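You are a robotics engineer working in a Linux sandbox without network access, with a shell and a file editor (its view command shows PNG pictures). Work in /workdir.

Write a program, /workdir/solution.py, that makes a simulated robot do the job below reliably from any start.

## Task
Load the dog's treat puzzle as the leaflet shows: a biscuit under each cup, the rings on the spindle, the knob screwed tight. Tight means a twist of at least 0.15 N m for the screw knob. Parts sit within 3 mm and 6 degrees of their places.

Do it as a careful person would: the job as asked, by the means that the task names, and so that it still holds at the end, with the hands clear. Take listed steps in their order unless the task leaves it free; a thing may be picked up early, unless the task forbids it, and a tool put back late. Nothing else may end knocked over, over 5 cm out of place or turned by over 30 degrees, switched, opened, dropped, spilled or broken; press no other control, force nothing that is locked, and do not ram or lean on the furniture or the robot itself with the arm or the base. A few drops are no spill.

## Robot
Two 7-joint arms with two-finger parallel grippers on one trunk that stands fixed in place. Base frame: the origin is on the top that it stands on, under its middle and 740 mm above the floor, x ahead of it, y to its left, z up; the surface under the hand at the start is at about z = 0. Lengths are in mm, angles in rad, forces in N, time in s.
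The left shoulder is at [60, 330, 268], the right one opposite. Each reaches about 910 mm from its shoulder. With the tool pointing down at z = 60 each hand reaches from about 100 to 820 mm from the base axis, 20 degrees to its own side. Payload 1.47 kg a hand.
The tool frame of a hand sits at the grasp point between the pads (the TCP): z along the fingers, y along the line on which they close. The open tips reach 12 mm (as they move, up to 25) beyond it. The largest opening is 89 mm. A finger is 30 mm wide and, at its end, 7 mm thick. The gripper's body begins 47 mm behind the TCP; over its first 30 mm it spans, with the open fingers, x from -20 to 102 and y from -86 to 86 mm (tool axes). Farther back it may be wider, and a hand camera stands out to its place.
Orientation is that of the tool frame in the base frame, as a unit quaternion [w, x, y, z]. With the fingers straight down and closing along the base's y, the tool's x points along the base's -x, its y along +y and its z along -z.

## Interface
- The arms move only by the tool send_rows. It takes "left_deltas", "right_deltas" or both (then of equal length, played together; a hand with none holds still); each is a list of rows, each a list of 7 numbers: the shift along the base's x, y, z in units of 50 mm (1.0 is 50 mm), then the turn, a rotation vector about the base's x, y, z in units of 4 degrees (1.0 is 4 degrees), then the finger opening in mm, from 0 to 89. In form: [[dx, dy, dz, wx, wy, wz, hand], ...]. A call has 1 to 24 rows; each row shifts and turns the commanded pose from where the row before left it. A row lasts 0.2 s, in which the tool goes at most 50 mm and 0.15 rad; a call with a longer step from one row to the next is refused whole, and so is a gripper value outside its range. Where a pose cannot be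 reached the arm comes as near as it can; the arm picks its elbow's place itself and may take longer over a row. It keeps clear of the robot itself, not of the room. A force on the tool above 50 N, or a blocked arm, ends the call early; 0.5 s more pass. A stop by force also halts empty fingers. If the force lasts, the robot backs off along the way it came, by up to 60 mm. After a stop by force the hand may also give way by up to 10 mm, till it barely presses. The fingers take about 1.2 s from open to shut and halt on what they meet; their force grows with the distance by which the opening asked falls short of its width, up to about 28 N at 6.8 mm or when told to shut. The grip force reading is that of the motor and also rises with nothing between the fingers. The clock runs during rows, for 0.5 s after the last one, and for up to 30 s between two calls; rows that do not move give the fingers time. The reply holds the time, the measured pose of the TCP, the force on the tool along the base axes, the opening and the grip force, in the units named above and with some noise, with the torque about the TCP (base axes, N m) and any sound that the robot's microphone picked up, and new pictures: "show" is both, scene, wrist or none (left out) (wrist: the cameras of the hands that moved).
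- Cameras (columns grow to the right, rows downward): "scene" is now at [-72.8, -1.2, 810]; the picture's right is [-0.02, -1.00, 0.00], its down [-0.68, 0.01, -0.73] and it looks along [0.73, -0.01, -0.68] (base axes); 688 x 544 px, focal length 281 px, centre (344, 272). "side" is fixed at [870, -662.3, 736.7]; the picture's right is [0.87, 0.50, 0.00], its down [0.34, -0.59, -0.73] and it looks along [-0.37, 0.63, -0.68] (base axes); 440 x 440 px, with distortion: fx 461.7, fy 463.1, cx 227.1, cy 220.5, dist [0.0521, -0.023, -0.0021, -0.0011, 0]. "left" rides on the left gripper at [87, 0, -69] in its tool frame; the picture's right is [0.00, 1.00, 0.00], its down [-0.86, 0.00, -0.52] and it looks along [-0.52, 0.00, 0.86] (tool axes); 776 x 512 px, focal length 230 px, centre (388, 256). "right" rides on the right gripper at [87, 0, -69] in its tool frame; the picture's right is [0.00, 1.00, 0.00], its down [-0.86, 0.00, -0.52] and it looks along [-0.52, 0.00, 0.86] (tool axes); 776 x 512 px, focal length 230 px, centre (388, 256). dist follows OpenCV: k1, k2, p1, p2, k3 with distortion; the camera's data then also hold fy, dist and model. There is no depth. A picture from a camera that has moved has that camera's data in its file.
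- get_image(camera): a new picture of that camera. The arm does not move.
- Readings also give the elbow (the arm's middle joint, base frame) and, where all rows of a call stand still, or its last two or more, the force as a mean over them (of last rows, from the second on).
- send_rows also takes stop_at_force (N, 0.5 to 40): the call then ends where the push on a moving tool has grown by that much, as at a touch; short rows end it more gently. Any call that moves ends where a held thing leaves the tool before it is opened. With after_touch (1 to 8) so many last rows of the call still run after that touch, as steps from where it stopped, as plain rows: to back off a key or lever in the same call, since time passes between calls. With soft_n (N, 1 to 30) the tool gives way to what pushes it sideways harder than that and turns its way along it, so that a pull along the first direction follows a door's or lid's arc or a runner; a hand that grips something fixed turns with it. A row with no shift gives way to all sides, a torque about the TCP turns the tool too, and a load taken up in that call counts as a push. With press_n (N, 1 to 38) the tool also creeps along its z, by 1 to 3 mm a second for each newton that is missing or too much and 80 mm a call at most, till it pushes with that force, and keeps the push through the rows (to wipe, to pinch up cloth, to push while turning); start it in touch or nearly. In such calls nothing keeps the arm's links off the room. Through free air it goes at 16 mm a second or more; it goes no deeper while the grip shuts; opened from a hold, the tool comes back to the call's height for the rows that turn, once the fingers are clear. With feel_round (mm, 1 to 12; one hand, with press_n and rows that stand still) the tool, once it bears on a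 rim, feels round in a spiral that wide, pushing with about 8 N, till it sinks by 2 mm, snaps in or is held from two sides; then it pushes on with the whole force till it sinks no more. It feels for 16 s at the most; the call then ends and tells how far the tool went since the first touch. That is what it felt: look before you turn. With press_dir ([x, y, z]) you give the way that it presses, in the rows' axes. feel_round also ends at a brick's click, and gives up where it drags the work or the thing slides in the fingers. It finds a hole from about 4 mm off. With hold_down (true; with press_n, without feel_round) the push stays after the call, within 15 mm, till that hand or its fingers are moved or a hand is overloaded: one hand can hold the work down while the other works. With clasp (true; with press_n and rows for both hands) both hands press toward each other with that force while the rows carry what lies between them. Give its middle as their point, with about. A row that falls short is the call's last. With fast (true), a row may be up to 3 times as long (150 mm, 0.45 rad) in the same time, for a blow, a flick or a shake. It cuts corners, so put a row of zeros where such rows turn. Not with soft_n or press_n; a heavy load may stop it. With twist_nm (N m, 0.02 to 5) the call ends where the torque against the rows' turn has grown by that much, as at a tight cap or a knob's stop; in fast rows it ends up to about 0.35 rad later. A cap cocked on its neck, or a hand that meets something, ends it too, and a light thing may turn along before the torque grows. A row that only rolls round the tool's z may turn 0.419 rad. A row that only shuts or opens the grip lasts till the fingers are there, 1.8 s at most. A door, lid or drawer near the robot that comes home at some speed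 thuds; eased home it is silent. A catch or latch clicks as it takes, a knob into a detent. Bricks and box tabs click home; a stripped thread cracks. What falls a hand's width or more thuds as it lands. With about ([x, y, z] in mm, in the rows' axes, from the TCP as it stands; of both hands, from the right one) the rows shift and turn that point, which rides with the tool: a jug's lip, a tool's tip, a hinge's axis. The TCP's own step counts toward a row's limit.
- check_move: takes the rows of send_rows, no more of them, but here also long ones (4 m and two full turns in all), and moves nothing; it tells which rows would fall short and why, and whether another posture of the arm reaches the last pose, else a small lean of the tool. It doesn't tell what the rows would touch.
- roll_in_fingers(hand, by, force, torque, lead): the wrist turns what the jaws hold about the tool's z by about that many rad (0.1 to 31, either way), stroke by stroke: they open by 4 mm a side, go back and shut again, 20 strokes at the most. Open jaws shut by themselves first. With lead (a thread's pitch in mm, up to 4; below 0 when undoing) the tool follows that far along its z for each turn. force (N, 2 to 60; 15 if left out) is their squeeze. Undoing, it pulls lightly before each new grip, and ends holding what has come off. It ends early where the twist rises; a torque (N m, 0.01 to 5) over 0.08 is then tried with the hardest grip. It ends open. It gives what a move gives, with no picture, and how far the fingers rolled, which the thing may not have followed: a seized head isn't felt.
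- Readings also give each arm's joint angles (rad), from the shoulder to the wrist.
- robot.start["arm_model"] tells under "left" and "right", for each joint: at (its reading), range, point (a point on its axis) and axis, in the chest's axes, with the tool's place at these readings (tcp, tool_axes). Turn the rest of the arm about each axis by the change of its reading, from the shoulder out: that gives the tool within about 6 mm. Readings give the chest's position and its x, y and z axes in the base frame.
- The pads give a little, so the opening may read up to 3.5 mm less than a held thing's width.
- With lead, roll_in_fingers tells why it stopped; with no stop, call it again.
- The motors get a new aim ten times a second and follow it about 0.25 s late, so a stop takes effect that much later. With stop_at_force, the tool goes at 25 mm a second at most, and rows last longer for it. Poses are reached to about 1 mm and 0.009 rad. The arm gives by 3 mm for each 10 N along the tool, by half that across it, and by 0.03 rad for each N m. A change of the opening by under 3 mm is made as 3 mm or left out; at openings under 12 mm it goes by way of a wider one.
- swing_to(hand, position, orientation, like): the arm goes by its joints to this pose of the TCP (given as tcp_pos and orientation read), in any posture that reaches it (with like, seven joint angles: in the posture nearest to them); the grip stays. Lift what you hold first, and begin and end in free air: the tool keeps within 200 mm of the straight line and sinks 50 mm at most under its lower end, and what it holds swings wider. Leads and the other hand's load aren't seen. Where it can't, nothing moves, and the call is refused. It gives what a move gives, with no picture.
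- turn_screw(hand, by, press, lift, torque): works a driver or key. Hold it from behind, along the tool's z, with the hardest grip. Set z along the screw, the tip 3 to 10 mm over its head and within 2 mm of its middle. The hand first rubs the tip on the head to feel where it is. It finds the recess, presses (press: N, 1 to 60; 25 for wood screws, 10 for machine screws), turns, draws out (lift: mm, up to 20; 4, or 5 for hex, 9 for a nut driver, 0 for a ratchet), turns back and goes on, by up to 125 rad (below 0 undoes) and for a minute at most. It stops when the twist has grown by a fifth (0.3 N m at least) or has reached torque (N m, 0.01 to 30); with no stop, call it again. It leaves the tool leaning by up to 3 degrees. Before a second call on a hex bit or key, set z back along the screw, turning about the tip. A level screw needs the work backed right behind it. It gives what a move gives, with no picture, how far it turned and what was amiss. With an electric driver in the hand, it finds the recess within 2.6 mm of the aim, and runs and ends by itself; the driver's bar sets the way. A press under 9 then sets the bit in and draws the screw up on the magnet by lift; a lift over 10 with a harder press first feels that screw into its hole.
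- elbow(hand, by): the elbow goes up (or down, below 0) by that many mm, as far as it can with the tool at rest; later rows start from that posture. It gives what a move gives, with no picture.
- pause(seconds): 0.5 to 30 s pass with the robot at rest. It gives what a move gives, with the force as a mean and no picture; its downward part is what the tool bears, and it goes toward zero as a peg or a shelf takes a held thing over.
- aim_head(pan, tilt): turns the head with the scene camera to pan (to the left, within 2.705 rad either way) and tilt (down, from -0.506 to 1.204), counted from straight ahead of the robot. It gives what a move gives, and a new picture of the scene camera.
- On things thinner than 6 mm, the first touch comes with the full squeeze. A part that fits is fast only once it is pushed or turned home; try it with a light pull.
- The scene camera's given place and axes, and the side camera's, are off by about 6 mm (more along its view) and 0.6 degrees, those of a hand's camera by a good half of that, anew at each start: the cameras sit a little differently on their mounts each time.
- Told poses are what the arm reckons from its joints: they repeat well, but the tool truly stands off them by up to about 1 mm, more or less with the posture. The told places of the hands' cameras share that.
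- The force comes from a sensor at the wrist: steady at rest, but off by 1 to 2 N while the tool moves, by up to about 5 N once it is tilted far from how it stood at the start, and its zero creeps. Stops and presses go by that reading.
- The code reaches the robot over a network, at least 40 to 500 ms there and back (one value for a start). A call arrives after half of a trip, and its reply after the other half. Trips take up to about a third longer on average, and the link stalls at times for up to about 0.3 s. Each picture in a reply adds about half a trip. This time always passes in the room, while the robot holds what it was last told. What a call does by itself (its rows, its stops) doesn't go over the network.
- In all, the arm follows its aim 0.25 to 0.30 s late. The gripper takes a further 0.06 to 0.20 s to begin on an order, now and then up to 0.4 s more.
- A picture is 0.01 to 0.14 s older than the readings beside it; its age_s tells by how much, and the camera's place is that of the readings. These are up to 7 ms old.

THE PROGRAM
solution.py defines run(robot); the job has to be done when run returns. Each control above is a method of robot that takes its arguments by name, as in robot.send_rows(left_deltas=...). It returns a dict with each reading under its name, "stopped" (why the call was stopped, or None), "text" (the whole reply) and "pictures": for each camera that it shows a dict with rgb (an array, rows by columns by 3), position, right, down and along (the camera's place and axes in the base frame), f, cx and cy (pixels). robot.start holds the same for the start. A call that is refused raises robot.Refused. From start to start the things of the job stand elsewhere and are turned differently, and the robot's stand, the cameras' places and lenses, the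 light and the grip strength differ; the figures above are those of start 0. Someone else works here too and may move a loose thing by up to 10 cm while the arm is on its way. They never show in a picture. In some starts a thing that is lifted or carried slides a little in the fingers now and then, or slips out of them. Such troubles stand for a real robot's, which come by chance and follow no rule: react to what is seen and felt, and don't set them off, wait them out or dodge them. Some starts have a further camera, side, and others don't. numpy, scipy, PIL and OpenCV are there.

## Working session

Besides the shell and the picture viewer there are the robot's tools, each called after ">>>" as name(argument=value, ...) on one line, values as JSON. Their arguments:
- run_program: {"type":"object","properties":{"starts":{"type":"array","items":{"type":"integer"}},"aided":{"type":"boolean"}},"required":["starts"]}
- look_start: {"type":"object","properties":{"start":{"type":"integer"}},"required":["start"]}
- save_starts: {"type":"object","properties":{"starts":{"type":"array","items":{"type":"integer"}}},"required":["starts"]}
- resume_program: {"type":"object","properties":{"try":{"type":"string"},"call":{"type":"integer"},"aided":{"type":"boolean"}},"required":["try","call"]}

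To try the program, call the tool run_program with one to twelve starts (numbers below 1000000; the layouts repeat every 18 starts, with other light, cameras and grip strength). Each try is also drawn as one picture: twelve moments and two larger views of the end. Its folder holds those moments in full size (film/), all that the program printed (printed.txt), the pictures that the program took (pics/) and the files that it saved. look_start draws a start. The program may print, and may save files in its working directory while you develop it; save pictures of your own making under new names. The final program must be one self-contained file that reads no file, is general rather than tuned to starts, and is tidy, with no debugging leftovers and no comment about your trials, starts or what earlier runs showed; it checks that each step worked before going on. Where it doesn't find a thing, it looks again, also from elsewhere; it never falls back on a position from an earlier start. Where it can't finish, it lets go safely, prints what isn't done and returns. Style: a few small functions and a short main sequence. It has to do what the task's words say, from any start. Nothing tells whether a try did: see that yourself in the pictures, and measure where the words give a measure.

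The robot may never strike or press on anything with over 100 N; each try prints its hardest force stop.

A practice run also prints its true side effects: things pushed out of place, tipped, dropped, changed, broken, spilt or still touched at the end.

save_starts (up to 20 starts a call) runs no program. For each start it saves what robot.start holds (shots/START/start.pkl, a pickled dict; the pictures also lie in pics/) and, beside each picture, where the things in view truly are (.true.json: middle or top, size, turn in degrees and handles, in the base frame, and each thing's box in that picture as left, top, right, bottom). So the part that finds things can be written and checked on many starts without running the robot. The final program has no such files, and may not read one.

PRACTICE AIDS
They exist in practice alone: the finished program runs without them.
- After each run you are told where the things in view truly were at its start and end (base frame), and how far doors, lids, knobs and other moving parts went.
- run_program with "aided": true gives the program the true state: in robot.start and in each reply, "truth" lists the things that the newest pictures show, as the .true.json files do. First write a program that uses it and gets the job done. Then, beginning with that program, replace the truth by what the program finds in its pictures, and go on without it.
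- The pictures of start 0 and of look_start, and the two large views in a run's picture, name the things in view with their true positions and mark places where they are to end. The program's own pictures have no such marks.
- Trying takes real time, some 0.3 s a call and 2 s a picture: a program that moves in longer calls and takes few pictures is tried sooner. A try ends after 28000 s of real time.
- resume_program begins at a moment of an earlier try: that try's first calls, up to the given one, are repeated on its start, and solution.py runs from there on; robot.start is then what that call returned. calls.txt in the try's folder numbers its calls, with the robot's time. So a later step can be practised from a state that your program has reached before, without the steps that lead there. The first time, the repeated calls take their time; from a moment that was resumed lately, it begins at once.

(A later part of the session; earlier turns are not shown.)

>>> run_program(starts=[202,203,204,205,206,207,208,209,210,211,212,213])

```text
start 202: the program ran to its end; ended at 1158 s after 478 calls; force stops 0; side effects: none; picture: runs/029_start202/film.png
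truly, at the start (base frame, mm): puzzle board middle [481.0, -56.0, 46.0], turned 96.0 degrees; marrow biscuit middle [550.0, -430.0, 14.0], turned 90.0 degrees; red puzzle cup middle [423.0, 179.0, 28.0], turned 68.0 degrees; marrow biscuit middle [550.0, -380.0, 14.0], turned 90.0 degrees; yellow puzzle cup middle [435.0, 242.0, 28.0], turned 107.0 degrees; marrow biscuit middle [550.0, -330.0, 14.0], turned 90.0 degrees; green puzzle cup middle [438.0, 306.0, 28.0], turned 72.0 degrees; marrow biscuit middle [550.0, -280.0, 14.0], turned 90.0 degrees; blue puzzle cup middle [439.0, 370.0, 28.0], turned 112.0 degrees; ring biscuit middle [478.0, -395.0, 10.0], turned 90.0 degrees; chew ring middle [516.0, 163.0, 10.0], turned 65.0 degrees; ring biscuit middle [478.0, -315.0, 10.0], turned 90.0 degrees; chew ring middle [512.0, 265.0, 10.0], turned 87.0 degrees; screw knob middle [516.0, 350.0, 18.0], turned 87.0 degrees; treat tray middle [510.0, -355.0, 7.0], turned 90.0 degrees; leaflet middle [208.0, -25.0, 133.0], turned 105.0 degrees
truly, at the end (base frame, mm): puzzle board middle [481.0, -56.0, 46.0], turned 96.0 degrees; marrow biscuit middle [512.0, 46.0, 31.0], turned 126.0 degrees; red puzzle cup middle [449.0, -159.0, 45.0], turned 30.0 degrees; marrow biscuit middle [533.0, -149.0, 31.0], turned 112.0 degrees; yellow puzzle cup middle [429.0, 36.0, 45.0], turned 96.0 degrees; marrow biscuit middle [429.0, 37.0, 31.0], turned 142.0 degrees; green puzzle cup middle [533.0, -150.0, 45.0], turned 36.0 degrees; marrow biscuit middle [450.0, -158.0, 31.0], turned 67.0 degrees; blue puzzle cup middle [510.0, 45.0, 45.0], turned 96.0 degrees; ring biscuit middle [481.0, -56.0, 57.0], turned 127.0 degrees; chew ring middle [480.0, -56.0, 69.0], turned 86.0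 degrees; ring biscuit middle [481.0, -57.0, 33.0], turned 126.0 degrees; chew ring middle [481.0, -56.0, 45.0], turned 49.0 degrees; screw knob middle [481.0, -56.0, 89.0], turned 34.0 degrees; treat tray middle [510.0, -355.0, 7.0], turned 90.0 degrees; parts tray middle [476.0, 272.0, 7.0], turned 87.0 degrees
The puzzle is loaded and its knob is tight.

start 203: the program ran to its end; ended at 1023 s after 419 calls; force stops 0; side effects: none; picture: runs/029_start203/film.png
truly, at the start (base frame, mm): puzzle board middle [494.0, -46.0, 46.0], turned -158.0 degrees; marrow biscuit middle [589.0, -398.0, 14.0], turned 91.0 degrees; red puzzle cup middle [477.0, 176.0, 28.0], turned 85.0 degrees; marrow biscuit middle [588.0, -348.0, 14.0], turned 91.0 degrees; yellow puzzle cup middle [482.0, 241.0, 28.0], turned 105.0 degrees; marrow biscuit middle [587.0, -298.0, 14.0], turned 91.0 degrees; green puzzle cup middle [488.0, 306.0, 28.0], turned 70.0 degrees; marrow biscuit middle [587.0, -248.0, 14.0], turned 91.0 degrees; blue puzzle cup middle [491.0, 370.0, 28.0], turned 110.0 degrees; ring biscuit middle [516.0, -364.0, 10.0], turned 91.0 degrees; chew ring middle [554.0, 180.0, 10.0], turned 85.0 degrees; ring biscuit middle [515.0, -284.0, 10.0], turned 91.0 degrees; chew ring middle [560.0, 262.0, 10.0], turned 85.0 degrees; screw knob middle [567.0, 348.0, 18.0], turned 85.0 degrees; parts tray middle [525.0, 271.0, 7.0], turned 85.0 degrees; leaflet middle [205.0, -23.0, 133.0], turned 92.0 degrees
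truly, at the end (base frame, mm): puzzle board middle [493.0, -47.0, 46.0], turned -159.0 degrees; marrow biscuit middle [570.0, 28.0, 31.0], turned 172.0 degrees; red puzzle cup middle [599.0, -50.0, 45.0], turned 62.0 degrees; marrow biscuit middle [388.0, -44.0, 31.0], turned 127.0 degrees; yellow puzzle cup middle [418.0, -122.0, 45.0], turned 22.0 degrees; marrow biscuit middle [418.0, -122.0, 31.0], turned 68.0 degrees; green puzzle cup middle [570.0, 28.0, 45.0], turned 22.0 degrees; marrow biscuit middle [601.0, -50.0, 31.0], turned 67.0 degrees; blue puzzle cup middle [384.0, -42.0, 45.0], turned 57.0 degrees; ring biscuit middle [494.0, -47.0, 33.0], turned 127.0 degrees; chew ring middle [494.0, -47.0, 69.0], turned 91.0 degrees; ring biscuit middle [494.0, -47.0, 57.0], turned 112.0 degrees; chew ring middle [494.0, -46.0, 45.0], turned 49.0 degrees; screw knob middle [493.0, -47.0, 89.0], turned 25.0 degrees; treat tray middle [548.0, -324.0, 7.0], turned 91.0 degrees; parts tray middle [525.0, 270.0, 7.0], turned 85.0 degrees
The puzzle is loaded and its knob is tight.

start 204: the program ran to its end; ended at 1129 s after 411 calls; force stops 0; side effects: none; picture: runs/029_start204/film.png
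truly, at the start (base frame, mm): puzzle board middle [476.0, -51.0, 46.0], turned 97.0 degrees; marrow biscuit middle [596.0, -429.0, 14.0], turned 116.0 degrees; red puzzle cup middle [500.0, 174.0, 28.0], turned 90.0 degrees; marrow biscuit middle [575.0, -384.0, 14.0], turned 116.0 degrees; yellow puzzle cup middle [500.0, 239.0, 28.0], turned 110.0 degrees; marrow biscuit middle [553.0, -339.0, 14.0], turned 116.0 degrees; green puzzle cup middle [500.0, 304.0, 28.0], turned 75.0 degrees; marrow biscuit middle [531.0, -294.0, 14.0], turned 116.0 degrees; blue puzzle cup middle [498.0, 368.0, 28.0], turned 115.0 degrees; ring biscuit middle [516.0, -429.0, 10.0], turned 116.0 degrees; chew ring middle [576.0, 184.0, 10.0], turned 90.0 degrees; ring biscuit middle [482.0, -357.0, 10.0], turned 116.0 degrees; chew ring middle [576.0, 266.0, 10.0], turned 90.0 degrees; screw knob middle [576.0, 352.0, 18.0], turned 90.0 degrees; leaflet middle [245.0, 4.0, 133.0], turned 92.0 degrees; parts tray middle [540.0, 272.0, 7.0], turned 90.0 degrees
truly, at the end (base frame, mm): puzzle board middle [476.0, -51.0, 46.0], turned 92.0 degrees; marrow biscuit middle [521.0, -148.0, 31.0], turned 163.0 degrees; red puzzle cup middle [437.0, -151.0, 45.0], turned 62.0 degrees; marrow biscuit middle [514.0, 48.0, 31.0], turned 148.0 degrees; yellow puzzle cup middle [431.0, 45.0, 45.0], turned 92.0 degrees; marrow biscuit middle [430.0, 45.0, 31.0], turned 178.0 degrees; green puzzle cup middle [521.0, -149.0, 45.0], turned 32.0 degrees; marrow biscuit middle [438.0, -150.0, 31.0], turned 163.0 degrees; blue puzzle cup middle [512.0, 47.0, 45.0], turned 91.0 degrees; ring biscuit middle [477.0, -50.0, 57.0], turned 147.0 degrees; chew ring middle [475.0, -52.0, 45.0], turned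 92.0 degrees; ring biscuit middle [476.0, -51.0, 33.0], turned 175.0 degrees; chew ring middle [476.0, -51.0, 69.0], turned 46.0 degrees; screw knob middle [476.0, -51.0, 89.0], turned 40.0 degrees; treat tray middle [528.0, -377.0, 7.0], turned 115.0 degrees; parts tray middle [540.0, 272.0, 7.0], turned 90.0 degrees
The puzzle is loaded and its knob is tight.

start 205: the program ran to its end; ended at 11 s after 3 calls; force stops 0; side effects: puzzle leaflet is still touched; picture: runs/029_start205/film.png
truly, at the start (base frame, mm): puzzle board middle [548.0, -98.0, 46.0], turned -10.0 degrees; marrow biscuit middle [622.0, -475.0, 14.0], turned 88.0 degrees; red puzzle cup middle [511.0, 128.0, 28.0], turned 88.0 degrees; marrow biscuit middle [624.0, -425.0, 14.0], turned 88.0 degrees; yellow puzzle cup middle [513.0, 192.0, 28.0], turned 108.0 degrees; marrow biscuit middle [626.0, -375.0, 14.0], turned 88.0 degrees; green puzzle cup middle [515.0, 257.0, 28.0], turned 73.0 degrees; marrow biscuit middle [628.0, -326.0, 14.0], turned 88.0 degrees; blue puzzle cup middle [516.0, 321.0, 28.0], turned 113.0 degrees; ring biscuit middle [551.0, -438.0, 10.0], turned 88.0 degrees; chew ring middle [587.0, 135.0, 10.0], turned 88.0 degrees; ring biscuit middle [554.0, -358.0, 10.0], turned 88.0 degrees; chew ring middle [590.0, 217.0, 10.0], turned 88.0 degrees; screw knob middle [593.0, 303.0, 18.0], turned 88.0 degrees; leaflet middle [265.0, -87.0, 133.0], turned 90.0 degrees; treat tray middle [585.0, -399.0, 7.0], turned 88.0 degrees
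truly, at the end (base frame, mm): puzzle board middle [576.0, -101.0, 46.0], turned -4.0 degrees; marrow biscuit middle [622.0, -475.0, 14.0], turned 88.0 degrees; red puzzle cup middle [511.0, 128.0, 28.0], turned 88.0 degrees; marrow biscuit middle [624.0, -425.0, 14.0], turned 88.0 degrees; yellow puzzle cup middle [513.0, 192.0, 28.0], turned 108.0 degrees; marrow biscuit middle [626.0, -375.0, 14.0], turned 88.0 degrees; green puzzle cup middle [515.0, 257.0, 28.0], turned 73.0 degrees; marrow biscuit middle [628.0, -326.0, 14.0], turned 88.0 degrees; blue puzzle cup middle [516.0, 321.0, 28.0], turned 113.0 degrees; ring biscuit middle [551.0, -438.0, 10.0], turned 88.0 degrees; chew ring middle [587.0, 135.0, 10.0], turned 88.0 degrees; ring biscuit middle [554.0, -358.0, 10.0], turned 88.0 degrees; chew ring middle [590.0, 217.0, 10.0], turned 88.0 degrees; screw knob middle [593.0, 303.0, 18.0], turned 88.0 degrees; parts tray middle [554.0, 224.0, 7.0], turned 88.0 degrees; treat tray middle [585.0, -399.0, 7.0], turned 88.0 degrees
Stopped, as the right arm was stopped: stopped in row 10 (right hand): the arm was blocked (upper arm on something outside); the commanded pose is now the measured one. Not done: placing a marrow biscuit, placing a marrow biscuit, placing a marrow biscuit, placing a marrow biscuit, placing a red cup, placing a yellow cup, placing a green cup, placing a blue cup, placing a ring biscuit, placing a chew ring, placing a ring biscuit, placing a chew ring, placing a screw knob, tightening the knob.
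While clearing the hands: the right arm was stopped: stopped in row 3 (right hand): the arm was blocked (upper arm on something outside); the commanded pose is now the measured one.

start 206: the program ran to its end; ended at 1049 s after 456 calls; force stops 0; side effects: none; picture: runs/029_start206/film.png
truly, at the start (base frame, mm): puzzle board middle [484.0, -45.0, 46.0], turned 24.0 degrees; marrow biscuit middle [549.0, -411.0, 14.0], turned 93.0 degrees; red puzzle cup middle [480.0, 177.0, 28.0], turned 88.0 degrees; marrow biscuit middle [546.0, -361.0, 14.0], turned 93.0 degrees; yellow puzzle cup middle [482.0, 242.0, 28.0], turned 108.0 degrees; marrow biscuit middle [543.0, -311.0, 14.0], turned 93.0 degrees; green puzzle cup middle [484.0, 307.0, 28.0], turned 73.0 degrees; marrow biscuit middle [540.0, -261.0, 14.0], turned 93.0 degrees; blue puzzle cup middle [484.0, 371.0, 28.0], turned 113.0 degrees; ring biscuit middle [475.0, -380.0, 10.0], turned 93.0 degrees; chew ring middle [556.0, 184.0, 10.0], turned 88.0 degrees; ring biscuit middle [470.0, -301.0, 10.0], turned 93.0 degrees; chew ring middle [559.0, 266.0, 10.0], turned 88.0 degrees; screw knob middle [561.0, 352.0, 18.0], turned 88.0 degrees; treat tray middle [505.0, -339.0, 7.0], turned 93.0 degrees; leaflet middle [193.0, -66.0, 133.0], turned 92.0 degrees
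truly, at the end (base frame, mm): puzzle board middle [482.0, -46.0, 46.0], turned 24.0 degrees; marrow biscuit middle [591.0, -44.0, 31.0], turned 117.0 degrees; red puzzle cup middle [376.0, -47.0, 45.0], turned 37.0 degrees; marrow biscuit middle [410.0, -123.0, 31.0], turned 162.0 degrees; yellow puzzle cup middle [556.0, 32.0, 45.0], turned 114.0 degrees; marrow biscuit middle [377.0, -45.0, 31.0], turned 132.0 degrees; green puzzle cup middle [410.0, -124.0, 45.0], turned 24.0 degrees; marrow biscuit middle [557.0, 33.0, 31.0], turned 117.0 degrees; blue puzzle cup middle [587.0, -45.0, 45.0], turned 94.0 degrees; ring biscuit middle [482.0, -44.0, 57.0], turned 140.0 degrees; chew ring middle [482.0, -45.0, 45.0], turned 98.0 degrees; ring biscuit middle [483.0, -44.0, 33.0], turned 113.0 degrees; chew ring middle [482.0, -45.0, 69.0], turned 52.0 degrees; screw knob middle [482.0, -46.0, 89.0], turned 29.0 degrees; treat tray middle [505.0, -339.0, 7.0], turned 93.0 degrees; parts tray middle [523.0, 273.0, 7.0], turned 88.0 degrees
Trying again, as the right arm was stopped: stopped in row 12 (right hand): the held thing left the tool; the commanded pose is now the measured one.
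The puzzle is loaded and its knob is tight.

start 207: the program ran to its end; ended at 937 s after 408 calls; force stops 0; side effects: none; picture: runs/029_start207/film.png
truly, at the start (base frame, mm): puzzle board middle [473.0, -93.0, 46.0], turned 171.0 degrees; marrow biscuit middle [532.0, -428.0, 14.0], turned 93.0 degrees; red puzzle cup middle [426.0, 89.0, 24.0], turned 172.0 degrees; marrow biscuit middle [529.0, -378.0, 14.0], turned 93.0 degrees; yellow puzzle cup middle [467.0, 241.0, 28.0], turned 114.0 degrees; marrow biscuit middle [526.0, -329.0, 14.0], turned 93.0 degrees; green puzzle cup middle [462.0, 306.0, 28.0], turned 79.0 degrees; marrow biscuit middle [523.0, -279.0, 14.0], turned 93.0 degrees; blue puzzle cup middle [455.0, 369.0, 28.0], turned 119.0 degrees; ring biscuit middle [458.0, -398.0, 10.0], turned 93.0 degrees; chew ring middle [456.0, 163.0, 10.0], turned 8.0 degrees; ring biscuit middle [453.0, -318.0, 10.0], turned 93.0 degrees; chew ring middle [541.0, 273.0, 10.0], turned 94.0 degrees; screw knob middle [535.0, 359.0, 18.0], turned 94.0 degrees; parts tray middle [504.0, 277.0, 7.0], turned 94.0 degrees; treat tray middle [487.0, -356.0, 7.0], turned 93.0 degrees
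truly, at the end (base frame, mm): puzzle board middle [473.0, -93.0, 46.0], turned 171.0 degrees; marrow biscuit middle [564.0, -149.0, 31.0], turned 159.0 degrees; red puzzle cup middle [564.0, -149.0, 45.0], turned 148.0 degrees; marrow biscuit middle [383.0, -36.0, 31.0], turned 144.0 degrees; yellow puzzle cup middle [369.0, -119.0, 45.0], turned 81.0 degrees; marrow biscuit middle [577.0, -66.0, 31.0], turned 114.0 degrees; green puzzle cup middle [577.0, -67.0, 45.0], turned 51.0 degrees; marrow biscuit middle [370.0, -119.0, 31.0], turned 69.0 degrees; blue puzzle cup middle [381.0, -36.0, 45.0], turned 99.0 degrees; ring biscuit middle [458.0, -398.0, 10.0], turned 93.0 degrees; chew ring middle [457.0, 163.0, 10.0], turned 8.0 degrees; ring biscuit middle [474.0, -92.0, 33.0], turned 115.0 degrees; chew ring middle [541.0, 274.0, 10.0], turned 94.0 degrees; screw knob middle [535.0, 359.0, 18.0], turned 94.0 degrees; treat tray middle [487.0, -356.0, 7.0], turned 93.0 degrees; parts tray middle [505.0, 277.0, 7.0], turned 94.0 degrees
Trying again, as the fingers met something beside the chew ring.
Trying again, as the fingers met something beside the chew ring.
Trying again, as the fingers met something beside the chew ring.
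Trying again, as the fingers met something beside the chew ring.
Trying again, as the fingers met something beside the chew ring.
Trying again, as the fingers met something beside the chew ring.
Trying again, as the fingers met something beside the chew ring.
Trying again, as the fingers met something beside the chew ring.
Stopped, as the chew ring could not be put in its place. Not done: placing a chew ring, placing a ring biscuit, placing a chew ring, placing a screw knob, tightening the knob.

start 208: the program ran to its end; ended at 1024 s after 418 calls; force stops 0; side effects: none; picture: runs/029_start208/film.png
truly, at the start (base frame, mm): puzzle board middle [425.0, -60.0, 46.0], turned 95.0 degrees; marrow biscuit middle [512.0, -430.0, 14.0], turned 91.0 degrees; red puzzle cup middle [450.0, 174.0, 28.0], turned 90.0 degrees; marrow biscuit middle [511.0, -380.0, 14.0], turned 91.0 degrees; yellow puzzle cup middle [450.0, 239.0, 28.0], turned 110.0 degrees; marrow biscuit middle [510.0, -330.0, 14.0], turned 91.0 degrees; green puzzle cup middle [450.0, 304.0, 28.0], turned 75.0 degrees; marrow biscuit middle [510.0, -280.0, 14.0], turned 91.0 degrees; blue puzzle cup middle [448.0, 368.0, 28.0], turned 115.0 degrees; ring biscuit middle [439.0, -396.0, 10.0], turned 91.0 degrees; chew ring middle [526.0, 184.0, 10.0], turned 90.0 degrees; ring biscuit middle [438.0, -316.0, 10.0], turned 91.0 degrees; chew ring middle [526.0, 266.0, 10.0], turned 90.0 degrees; screw knob middle [526.0, 352.0, 18.0], turned 90.0 degrees; parts tray middle [490.0, 272.0, 7.0], turned 90.0 degrees; leaflet middle [212.0, -34.0, 133.0], turned 89.0 degrees
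truly, at the end (base frame, mm): puzzle board middle [424.0, -61.0, 46.0], turned 95.0 degrees; marrow biscuit middle [457.0, 41.0, 31.0], turned 141.0 degrees; red puzzle cup middle [391.0, -162.0, 45.0], turned 80.0 degrees; marrow biscuit middle [475.0, -154.0, 31.0], turned 111.0 degrees; yellow puzzle cup middle [373.0, 33.0, 45.0], turned 95.0 degrees; marrow biscuit middle [392.0, -162.0, 31.0], turned 111.0 degrees; green puzzle cup middle [474.0, -154.0, 45.0], turned 36.0 degrees; marrow biscuit middle [374.0, 34.0, 31.0], turned 141.0 degrees; blue puzzle cup middle [455.0, 41.0, 45.0], turned 95.0 degrees; ring biscuit middle [425.0, -60.0, 57.0], turned 141.0 degrees; chew ring middle [424.0, -61.0, 45.0], turned 96.0 degrees; ring biscuit middle [424.0, -60.0, 33.0], turned 126.0 degrees; chew ring middle [425.0, -61.0, 69.0], turned 50.0 degrees; screw knob middle [424.0, -61.0, 89.0], turned 33.0 degrees; treat tray middle [471.0, -355.0, 7.0], turned 91.0 degrees; parts tray middle [490.0, 272.0, 7.0], turned 90.0 degrees
The puzzle is loaded and its knob is tight.

start 209: the program ran to its end; ended at 1068 s after 441 calls; force stops 0; side effects: none; picture: runs/029_start209/film.png
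truly, at the start (base frame, mm): puzzle board middle [488.0, -106.0, 46.0], turned 83.0 degrees; marrow biscuit middle [585.0, -482.0, 14.0], turned 94.0 degrees; red puzzle cup middle [501.0, 127.0, 28.0], turned 91.0 degrees; marrow biscuit middle [582.0, -432.0, 14.0], turned 94.0 degrees; yellow puzzle cup middle [499.0, 192.0, 28.0], turned 111.0 degrees; marrow biscuit middle [578.0, -382.0, 14.0], turned 94.0 degrees; green puzzle cup middle [498.0, 257.0, 28.0], turned 76.0 degrees; marrow biscuit middle [575.0, -332.0, 14.0], turned 94.0 degrees; blue puzzle cup middle [494.0, 321.0, 28.0], turned 116.0 degrees; ring biscuit middle [511.0, -452.0, 10.0], turned 94.0 degrees; chew ring middle [592.0, 130.0, 10.0], turned 15.0 degrees; ring biscuit middle [505.0, -372.0, 10.0], turned 94.0 degrees; chew ring middle [574.0, 221.0, 10.0], turned 91.0 degrees; screw knob middle [572.0, 307.0, 18.0], turned 91.0 degrees; leaflet middle [269.0, -126.0, 133.0], turned 89.0 degrees; parts tray middle [538.0, 226.0, 7.0], turned 91.0 degrees
truly, at the end (base frame, mm): puzzle board middle [487.0, -106.0, 46.0], turned 84.0 degrees; marrow biscuit middle [518.0, -208.0, 31.0], turned 147.0 degrees; red puzzle cup middle [434.0, -199.0, 45.0], turned 70.0 degrees; marrow biscuit middle [540.0, -13.0, 31.0], turned 132.0 degrees; yellow puzzle cup middle [457.0, -5.0, 45.0], turned 84.0 degrees; marrow biscuit middle [456.0, -4.0, 31.0], turned 177.0 degrees; green puzzle cup middle [518.0, -209.0, 45.0], turned 24.0 degrees; marrow biscuit middle [434.0, -198.0, 31.0], turned 102.0 degrees; blue puzzle cup middle [537.0, -13.0, 45.0], turned 83.0 degrees; ring biscuit middle [488.0, -106.0, 57.0], turned 132.0 degrees; chew ring middle [487.0, -107.0, 45.0], turned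 8.0 degrees; ring biscuit middle [488.0, -105.0, 33.0], turned 118.0 degrees; chew ring middle [488.0, -106.0, 69.0], turned 54.0 degrees; screw knob middle [487.0, -106.0, 89.0], turned 17.0 degrees; treat tray middle [540.0, -410.0, 7.0], turned 94.0 degrees; parts tray middle [538.0, 226.0, 7.0], turned 91.0 degrees
Trying again, as the screw knob is not where it was.
The puzzle is loaded and its knob is tight.

start 210: the program ran to its end; ended at 1278 s after 453 calls; force stops 0; side effects: none; picture: runs/029_start210/film.png
truly, at the start (base frame, mm): puzzle board middle [543.0, -84.0, 46.0], turned 21.0 degrees; marrow biscuit middle [593.0, -481.0, 14.0], turned 79.0 degrees; red puzzle cup middle [511.0, 125.0, 28.0], turned 91.0 degrees; marrow biscuit middle [603.0, -432.0, 14.0], turned 79.0 degrees; yellow puzzle cup middle [510.0, 190.0, 28.0], turned 111.0 degrees; marrow biscuit middle [612.0, -383.0, 14.0], turned 79.0 degrees; green puzzle cup middle [510.0, 255.0, 28.0], turned 76.0 degrees; marrow biscuit middle [622.0, -334.0, 14.0], turned 79.0 degrees; blue puzzle cup middle [507.0, 319.0, 28.0], turned 116.0 degrees; ring biscuit middle [529.0, -433.0, 10.0], turned 79.0 degrees; chew ring middle [587.0, 136.0, 10.0], turned 91.0 degrees; ring biscuit middle [544.0, -355.0, 10.0], turned 79.0 degrees; chew ring middle [586.0, 218.0, 10.0], turned 91.0 degrees; screw knob middle [585.0, 304.0, 18.0], turned 91.0 degrees; leaflet middle [253.0, -143.0, 133.0], turned 91.0 degrees; parts tray middle [550.0, 223.0, 7.0], turned 91.0 degrees
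truly, at the end (base frame, mm): puzzle board middle [543.0, -84.0, 46.0], turned 21.0 degrees; marrow biscuit middle [436.0, -79.0, 31.0], turned 174.0 degrees; red puzzle cup middle [436.0, -80.0, 45.0], turned 81.0 degrees; marrow biscuit middle [619.0, -10.0, 31.0], turned 115.0 degrees; yellow puzzle cup middle [619.0, -9.0, 45.0], turned 112.0 degrees; marrow biscuit middle [466.0, -159.0, 31.0], turned 55.0 degrees; green puzzle cup middle [467.0, -158.0, 45.0], turned 21.0 degrees; marrow biscuit middle [650.0, -87.0, 31.0], turned 127.0 degrees; blue puzzle cup middle [647.0, -88.0, 45.0], turned 92.0 degrees; ring biscuit middle [544.0, -84.0, 33.0], turned 115.0 degrees; chew ring middle [543.0, -84.0, 45.0], turned 96.0 degrees; ring biscuit middle [543.0, -85.0, 57.0], turned 114.0 degrees; chew ring middle [543.0, -85.0, 69.0], turned 51.0 degrees; screw knob middle [543.0, -84.0, 89.0], turned 20.0 degrees; treat tray middle [568.0, -400.0, 7.0], turned 79.0 degrees; parts tray middle [550.0, 223.0, 7.0], turned 91.0 degrees
Trying again, as the marrow biscuit is not where it was.
The puzzle is loaded and its knob is tight.

start 211: the program ran to its end; ended at 1160 s after 452 calls; force stops 0; side effects: none; picture: runs/029_start211/film.png
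truly, at the start (base frame, mm): puzzle board middle [457.0, -99.0, 46.0], turned -1.0 degrees; marrow biscuit middle [558.0, -411.0, 14.0], turned 87.0 degrees; red puzzle cup middle [567.0, 86.0, 24.0], turned -37.0 degrees; marrow biscuit middle [560.0, -361.0, 14.0], turned 87.0 degrees; yellow puzzle cup middle [450.0, 239.0, 28.0], turned 110.0 degrees; marrow biscuit middle [562.0, -311.0, 14.0], turned 87.0 degrees; green puzzle cup middle [450.0, 304.0, 28.0], turned 75.0 degrees; marrow biscuit middle [564.0, -261.0, 14.0], turned 87.0 degrees; blue puzzle cup middle [448.0, 368.0, 28.0], turned 115.0 degrees; ring biscuit middle [487.0, -373.0, 10.0], turned 87.0 degrees; chew ring middle [526.0, 184.0, 10.0], turned 90.0 degrees; ring biscuit middle [491.0, -293.0, 10.0], turned 87.0 degrees; chew ring middle [526.0, 266.0, 10.0], turned 90.0 degrees; screw knob middle [526.0, 352.0, 18.0], turned 90.0 degrees; parts tray middle [490.0, 272.0, 7.0], turned 90.0 degrees; leaflet middle [190.0, -50.0, 133.0], turned 90.0 degrees
truly, at the end (base frame, mm): puzzle board middle [456.0, -99.0, 46.0], turned -1.0 degrees; marrow biscuit middle [555.0, -58.0, 31.0], turned 162.0 degrees; red puzzle cup middle [358.0, -56.0, 45.0], turned -67.0 degrees; marrow biscuit middle [553.0, -143.0, 31.0], turned 117.0 degrees; yellow puzzle cup middle [555.0, -59.0, 45.0], turned 89.0 degrees; marrow biscuit middle [359.0, -56.0, 31.0], turned 87.0 degrees; green puzzle cup middle [357.0, -140.0, 45.0], turned 0.0 degrees; marrow biscuit middle [358.0, -140.0, 31.0], turned 83.0 degrees; blue puzzle cup middle [551.0, -142.0, 45.0], turned 72.0 degrees; ring biscuit middle [457.0, -98.0, 33.0], turned 116.0 degrees; chew ring middle [457.0, -100.0, 45.0], turned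 90.0 degrees; ring biscuit middle [458.0, -99.0, 57.0], turned 115.0 degrees; chew ring middle [456.0, -100.0, 69.0], turned 47.0 degrees; screw knob middle [456.0, -99.0, 89.0], turned 37.0 degrees; treat tray middle [521.0, -334.0, 7.0], turned 87.0 degrees; parts tray middle [490.0, 272.0, 7.0], turned 90.0 degrees
Trying again, as the marrow biscuit is not where it was.
The puzzle is loaded and its knob is tight.

start 212: the program ran to its end; ended at 1130 s after 463 calls; force stops 0; side effects: none; picture: runs/029_start212/film.png
truly, at the start (base frame, mm): puzzle board middle [546.0, -105.0, 46.0], turned -13.0 degrees; marrow biscuit middle [592.0, -464.0, 14.0], turned 109.0 degrees; red puzzle cup middle [500.0, 124.0, 28.0], turned 90.0 degrees; marrow biscuit middle [576.0, -416.0, 14.0], turned 109.0 degrees; yellow puzzle cup middle [500.0, 189.0, 28.0], turned 110.0 degrees; marrow biscuit middle [560.0, -369.0, 14.0], turned 109.0 degrees; green puzzle cup middle [500.0, 254.0, 28.0], turned 75.0 degrees; marrow biscuit middle [544.0, -322.0, 14.0], turned 109.0 degrees; blue puzzle cup middle [498.0, 318.0, 28.0], turned 115.0 degrees; ring biscuit middle [513.0, -454.0, 10.0], turned 109.0 degrees; chew ring middle [576.0, 134.0, 10.0], turned 90.0 degrees; ring biscuit middle [487.0, -378.0, 10.0], turned 109.0 degrees; chew ring middle [576.0, 216.0, 10.0], turned 90.0 degrees; screw knob middle [576.0, 302.0, 18.0], turned 90.0 degrees; leaflet middle [256.0, -140.0, 133.0], turned 91.0 degrees; treat tray middle [530.0, -405.0, 7.0], turned 109.0 degrees
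truly, at the end (base frame, mm): puzzle board middle [545.0, -106.0, 46.0], turned -13.0 degrees; marrow biscuit middle [631.0, -170.0, 31.0], turned 156.0 degrees; red puzzle cup middle [460.0, -42.0, 45.0], turned 92.0 degrees; marrow biscuit middle [650.0, -88.0, 31.0], turned 156.0 degrees; yellow puzzle cup middle [650.0, -88.0, 45.0], turned 77.0 degrees; marrow biscuit middle [440.0, -123.0, 31.0], turned 141.0 degrees; green puzzle cup middle [440.0, -124.0, 45.0], turned 46.0 degrees; marrow biscuit middle [459.0, -42.0, 31.0], turned 170.0 degrees; blue puzzle cup middle [629.0, -169.0, 45.0], turned 59.0 degrees; ring biscuit middle [545.0, -106.0, 57.0], turned 140.0 degrees; chew ring middle [544.0, -106.0, 45.0], turned 97.0 degrees; ring biscuit middle [545.0, -106.0, 33.0], turned 140.0 degrees; chew ring middle [545.0, -106.0, 69.0], turned 63.0 degrees; screw knob middle [545.0, -106.0, 89.0], turned 25.0 degrees; treat tray middle [530.0, -405.0, 7.0], turned 109.0 degrees; parts tray middle [540.0, 222.0, 7.0], turned 90.0 degrees
truly, parts that move: iron heat dial turns from 0 (shut) to 270 (open) degrees: 0 at the start, 0 to 0 on the way, 0 at the end
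Trying again, as the green cup is not where it was.
The puzzle is loaded and its knob is tight.

start 213: the program ran to its end; ended at 1098 s after 461 calls; force stops 0; side effects: none; picture: runs/029_start213/film.png
truly, at the start (base frame, mm): puzzle board middle [525.0, -42.0, 46.0], turned 83.0 degrees; marrow biscuit middle [579.0, -419.0, 14.0], turned 107.0 degrees; red puzzle cup middle [494.0, 175.0, 28.0], turned 90.0 degrees; marrow biscuit middle [564.0, -371.0, 14.0], turned 107.0 degrees; yellow puzzle cup middle [493.0, 240.0, 28.0], turned 110.0 degrees; marrow biscuit middle [550.0, -323.0, 14.0], turned 107.0 degrees; green puzzle cup middle [493.0, 305.0, 28.0], turned 75.0 degrees; marrow biscuit middle [536.0, -275.0, 14.0], turned 107.0 degrees; blue puzzle cup middle [491.0, 369.0, 28.0], turned 115.0 degrees; ring biscuit middle [500.0, -406.0, 10.0], turned 107.0 degrees; chew ring middle [570.0, 185.0, 10.0], turned 90.0 degrees; ring biscuit middle [477.0, -329.0, 10.0], turned 107.0 degrees; chew ring middle [569.0, 267.0, 10.0], turned 90.0 degrees; screw knob middle [569.0, 353.0, 18.0], turned 90.0 degrees; treat tray middle [519.0, -358.0, 7.0], turned 107.0 degrees; leaflet middle [244.0, -128.0, 133.0], turned 93.0 degrees
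truly, at the end (base frame, mm): puzzle board middle [524.0, -42.0, 46.0], turned 83.0 degrees; marrow biscuit middle [554.0, -144.0, 31.0], turned 115.0 degrees; red puzzle cup middle [471.0, -135.0, 45.0], turned 68.0 degrees; marrow biscuit middle [495.0, 61.0, 31.0], turned -170.0 degrees; yellow puzzle cup middle [493.0, 60.0, 45.0], turned 84.0 degrees; marrow biscuit middle [578.0, 50.0, 31.0], turned 145.0 degrees; green puzzle cup middle [554.0, -144.0, 45.0], turned 24.0 degrees; marrow biscuit middle [472.0, -134.0, 31.0], turned 115.0 degrees; blue puzzle cup middle [574.0, 51.0, 45.0], turned 84.0 degrees; ring biscuit middle [525.0, -42.0, 57.0], turned 144.0 degrees; chew ring middle [524.0, -42.0, 45.0], turned 85.0 degrees; ring biscuit middle [524.0, -43.0, 33.0], turned 129.0 degrees; chew ring middle [524.0, -42.0, 69.0], turned 53.0 degrees; screw knob middle [524.0, -42.0, 89.0], turned 33.0 degrees; treat tray middle [519.0, -359.0, 7.0], turned 107.0 degrees; parts tray middle [533.0, 273.0, 7.0], turned 90.0 degrees
The puzzle is loaded and its knob is tight.
```

```bash
cd /workdir; cat runs/029_start205/calls.txt | cut -c1-400; ls runs/029_start205 runs/029_start205/film runs/029_start207/pics | head -40; ls runs/029_start207/pics | wc -l; tail -50 runs/029_start207/calls.txt | cut -c1-200
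```

```text
1 4.4 s send_rows
2 9.5 s send_rows
3 10.8 s send_rows
runs/029_start205:
calls.txt
film
film.png
pics
printed.txt
solution.py

runs/029_start205/film:
00_0s.png
01_0s.png
02_0s.png
03_9s.png
04_9s.png
05_9s.png
06_9s.png
07_9s.png
08_9s.png
09_11s.png
10_11s.png
11_11s.png

runs/029_start207/pics:
000_left.json
000_left.png
000_right.json
000_right.png
000_scene.json
000_scene.png
000_side.json
000_side.png
004_left.json
004_left.png
007_left.json
007_left.png
010_left.json
010_left.png
013_left.json
013_left.png
016_left.json
296
359 818.8 s send_rows
360 819.9 s elbow
361 825.2 s send_rows
362 826.2 s send_rows
363 827.7 s send_rows
364 832.5 s send_rows
365 833.8 s elbow
366 836.8 s send_rows
367 837.9 s send_rows
368 839.9 s send_rows
369 840.9 s send_rows
370 843.9 s send_rows
371 844.9 s send_rows
372 846.8 s send_rows
373 847.8 s send_rows
374 852.2 s send_rows
375 853.2 s send_rows
376 856.0 s send_rows
377 857.0 s send_rows
378 862.9 s send_rows
379 868.3 s send_rows
380 869.3 s send_rows
381 870.7 s send_rows
382 874.9 s send_rows
383 879.2 s send_rows
384 880.1 s send_rows
385 882.1 s send_rows
386 883.1 s send_rows
387 886.0 s send_rows
388 887.0 s send_rows
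389 889.2 s send_rows
390 890.2 s send_rows
391 894.5 s send_rows
392 895.5 s send_rows
393 897.4 s send_rows
394 898.4 s send_rows
395 902.1 s send_rows
396 907.5 s send_rows
397 908.5 s send_rows
398 910.0 s send_rows
399 914.0 s send_rows
400 918.5 s send_rows
401 919.4 s send_rows
402 922.2 s send_rows
403 923.1 s send_rows
404 926.9 s send_rows
405 927.9 s send_rows
406 930.7 s send_rows
407 931.7 s send_rows
408 937.2 s send_rows
```

View /workdir/runs/029_start205/film.png

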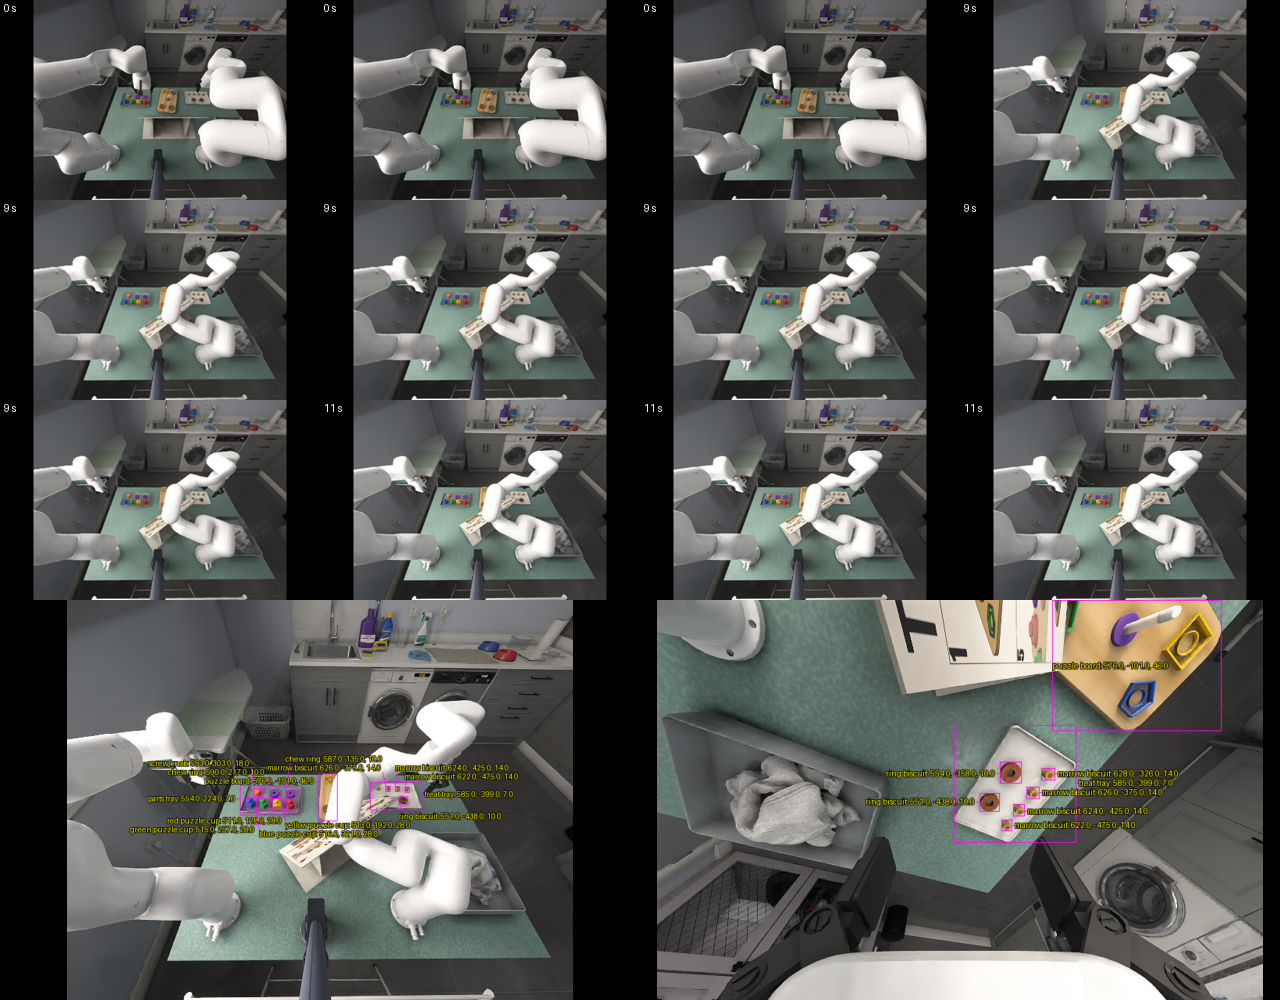

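```bash
cd /workdir && cat src/b_hand.py
```

```text
# ---------------------------------------------------------------- the hands

DOWN = pose(turn=(0, pi, 0))
CLEAR = 120             # what is higher than this passes over everything on the top
NEAREST = 370           # a searching hand keeps this far out, away from the leaflet
LIGHT_GRIP = 5.2        # N: it dents no biscuit and leaves a chew ring round


def tool_pose(position, yaw, pitch=0):
    """Fingers down; at yaw 0 the camera is on the robot's side, and pitch leans them its way."""
    return pose(position, (0, 0, yaw)) @ DOWN @ pose(turn=(0, pitch, 0))


class Hand:
    def __init__(self, robot, side):
        self.robot, self.side = robot, side
        self.sign = 1 if side == "left" else -1
        self.shoulder = np.array([60, 330 * self.sign, 268])
        self.camera_error = np.eye(4)
        self.opening = 89
        self.held = None        # the held part, with its pose in the tool frame
        self.source = None      # the pose that it was taken from
        self.gripped = 0        # the width that it should have
        self.offset = 0         # from the told TCP to the one that the last picture implies
        self.read(robot.start)

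    def read(self, reply):
        w, x, y, z = reply[f"{self.side}_orientation"]
        self.tool = pose(np.add(reply[f"{self.side}_tcp_pos"], self.offset),
                         Rotation.from_quat((x, y, z, w)).as_rotvec())
        self.width = reply[f"{self.side}_width"]
        self.squeeze = reply[f"{self.side}_grasp_force"]
        self.twist = reply[f"{self.side}_moment"][2]
        self.joints = np.array(reply[f"{self.side}_joint angles"])
        self.reply = reply
        return reply

    def send(self, steps, **options):
        """Plays (shift, turn) steps; tells whether they were stopped."""
        rows = [np.r_[np.divide(shift, 50), np.degrees(turn) / 4, self.opening].tolist()
                for shift, turn in steps]
        for n in range(0, len(rows), 24):
            deltas = {f"{self.side}_deltas": rows[n:n + 24]}
            self.read(self.robot.send_rows(**deltas, **options))
            if self.held and not self.grips():
                raise Trouble(f"the {self.held.kind} has slipped out")
            if self.reply["stopped"]:
                log('   stop', self.reply['stopped'][:90], self.tool[:3, 3], self.reply[self.side + '_contact_force'])  #DEV
                return True
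        return False

    def rest(self, rows=1, **options):
        self.send([(np.zeros(3), np.zeros(3))] * rows, **options)

    def look(self):
        self.rest(show="wrist")
        view = View(self.reply["pictures"][self.side], self.width, self.camera_error)
        self.offset += between(self.tool, view.tool)[0]
        self.tool = view.tool
        view.n = dev_record(self)  #DEV
        return view

    def set_opening(self, opening):
        self.opening = float(np.clip(opening, 0, 89))
        self.rest()

    def yaw(self, tool):
        """The tool's yaw, counted within the range of this hand's wrist."""
        middle = self.sign * radians(150)
        return middle + wrap(np.arctan2(-tool[0, 1], tool[1, 1]) - middle)

    def outward(self, point):
        """The yaw that puts the camera on the side away from the shoulder."""
        x, y = point[:2] - self.shoulder[:2]
        return self.sign * np.clip(pi + self.sign * np.arctan2(y, x), radians(110), radians(200))

    def reaches(self, tool):
        """Whether the arm gets there with ease, and without leaning toward the leaflet."""
        axis = tool[:3, 2]
        flange = tool[:3, 3] - 247 * axis
        inward = self.shoulder - flange
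        wrist = flange + 76 * unit(inward - (inward @ axis) * axis)
        return (200 < norm(wrist - self.shoulder) < 600 and self.sign * tool[1, 3] > -250
                and flange[0] > min(NEAREST - 40, tool[0, 3] - 20)
                and radians(55) < self.sign * self.yaw(tool) < radians(255))

    def steps(self, start, goal, stride):
        swing = self.yaw(goal) - self.yaw(start)
        shift, lean = between(start, nudged(goal, turn=(0, 0, -swing)))
        count = int(max(norm(shift) / stride, (abs(swing) + norm(lean)) / 0.14)) + 1
        way = [nudged(nudged(start, k * shift, k * lean), turn=(0, 0, k * swing))
               for k in np.linspace(0, 1, count + 1)]
        return [between(a, b) for a, b in zip(way, way[1:])]

    def move(self, *goals):
        way = zip((self.tool, *goals), goals)
        if self.send([step for start, goal in way for step in self.steps(start, goal, 40)]):
            raise Trouble(f"the {self.side} arm was stopped: {self.reply['stopped']}")
        if norm(between(self.tool, goals[-1])[0]) > 8:
            raise Trouble(f"the {self.side} arm fell short")

    def feel(self, goal, stride=1.2):
        """Goes slowly toward the goal; tells how far short of it a touch came, if any."""
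        force = 3 if stride < 2 else 4
        touched = self.send(self.steps(self.tool, goal, stride), stop_at_force=force)
        return norm(between(self.tool, goal)[0]) if touched else 0

    def carried(self, tool=None):
        return Thing(self.held.kind, (self.tool if tool is None else tool) @ self.held.T)

    def raised(self, tool, clear=CLEAR):
        """The pose, lifted till the fingers and their load are above a height."""
        lowest = apply(tool, [(-15, 0, 25), (15, 0, 25)])[:, 2].min()
        if self.held:
            lowest = min(lowest, self.carried(tool).foot[2])
        return nudged(tool, (0, 0, max(0, clear - lowest)))

    def travel(self, goal, clear=CLEAR):
        """Up, and across to above the goal."""
        self.move(self.raised(self.tool, clear), self.raised(goal, clear))
        self.lift_elbow()

    def lift_elbow(self):
        """A high elbow keeps the arm off the leaflet and its joints off their limits."""
        if abs(self.joints[2]) > 0.7:
            self.read(self.robot.elbow(hand=self.side, by=200))

    def unwind(self):
        """Swings the shoulder back if it has turned over, since it then cannot reach across."""
        if abs(self.joints[0]) > 2:
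            self.park()
            like = np.r_[self.joints[0] + self.joints[2], 0, 0, self.joints[3:]].tolist()
            log('  unwind', self.joints, self.tool[:3, 3])  #DEV
            with suppress(self.robot.Refused):
                self.read(self.robot.swing_to(
                    hand=self.side, position=self.reply[f"{self.side}_tcp_pos"],
                    orientation=self.reply[f"{self.side}_orientation"], like=like))
            log('  unwound', self.joints, self.tool[:3, 3], self.reply['stopped'])  #DEV

    def viewpoint(self, point, height):
        """The pose for looking down on a point, leaning only as much as the reach needs."""
        yaw = self.outward(np.asarray(point))
        for pitch in radians((0, 15, 30)):
            x, y, _ = point + (height * (1.3 * pitch - 0.8) + 120) * level(np.array(yaw))
            tool = tool_pose((max(x, NEAREST), y, height), yaw, pitch)
            if self.reaches(tool):
                break
        return tool

    def park(self):
        goal = tool_pose((430, 420 * self.sign, 230), self.sign * radians(160))
        if norm(between(self.tool, goal)[0]) > 5:
            self.travel(goal)

    def grip(self, width, soft=False):
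        """Shuts firmly on a hard part, and with just a few newtons on a soft one."""
        self.gripped = width
        if not soft:
            return self.set_opening(width - 10)
        asked = width - 2.6
        for attempt in range(4):
            if attempt:
                asked += np.clip((self.squeeze - LIGHT_GRIP) / 3, -1.2, 1.2)
                self.set_opening(asked + 7)
            self.set_opening(asked)
            self.rest()
            log('   squeeze', asked, self.width, self.squeeze)  #DEV
            if abs(self.squeeze - LIGHT_GRIP) < 1.8:
                return

    def grips(self):
        return self.squeeze > 1.2 and abs(self.width - self.gripped) < 7

    def set_down(self, goal):
        """Carries the held part to the goal, and lowers it till it bears."""
        self.travel(goal)
        if not self.feel(nudged(goal, (0, 0, 12)), 4):
            self.feel(nudged(goal, (0, 0, -3)))

    def let_go(self, spare=12):
        """Opens a little and rises."""
        self.held = None
        self.set_opening(max(self.width, self.opening) + spare)
        self.move(self.raised(self.tool))


def reconcile(views, boards):
    """The camera's error and the board that best explain where each view shows the board."""
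    landmarks = grid((-98, 98), (-42, 42), (BOARD_TOP, 60))
    seen = [view.project(apply(board.T, landmarks)) for view, board in zip(views, boards)]

    def unpack(x):
        return pose(x[:3], x[3:6]), pose((x[6], x[7], 0), (0, 0, x[8]))

    def misfit(x):
        error, T = unpack(x)
        return np.concatenate([x[:3] / 6, x[3:6] / 0.012] + [
            (view.project(apply(T, landmarks), view.told @ error) - pixels).ravel()
            for view, pixels in zip(views, seen)])

    T = boards[-1].T
    guess = np.r_[np.zeros(6), T[:2, 3], np.arctan2(T[1, 0], T[0, 0])]
    solved = least_squares(misfit, guess, x_scale="jac", loss="soft_l1", f_scale=0.5)
    log('calibrated', solved.x[:3], np.degrees(solved.x[3:6]), 'board', solved.x[6:8], np.degrees(solved.x[8]), 'rms', solved.fun[6:].reshape(len(views), -1).std(1))  #DEV
    if solved.fun[6:].reshape(len(views), -1).std(1).max() > 0.6:
        raise Trouble("the puzzle board has moved between the views")
    error, T = unpack(solved.x)
    return error, Thing("board", T)


def calibrate(hand, around):
    """Finds the board, and from several views of it the camera's true place on the hand."""
    views, boards = [], []
    for yaw, height in ((70, 190), (130, 145), (190, 190), (240, 145)):
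        hand.travel(tool_pose((*around[:2], height), hand.sign * radians(yaw)))
        view = hand.look()
        for rough in search_board(view, around, span(10, 2)):
            board = fit([view], rough, (10, 10, 10, 1, 1, 3))
            log('calib', view.n, board.T[:3, 3], view.likeness(board))  #DEV
            if view.likeness(board) > LIKELY:
                around = board.T[:3, 3]
                views.append(view)
                boards.append(board)
    if len(views) < 3:
        raise Trouble("the puzzle board is not to be seen")
    for _ in range(3):
        hand.camera_error, board = reconcile(views, boards)
        for view in views:
            view.camera = view.told @ hand.camera_error
        boards = [fit([view], board, (3, 3, 3, 0.5, 0.5, 1)) for view in views]
    return board
```

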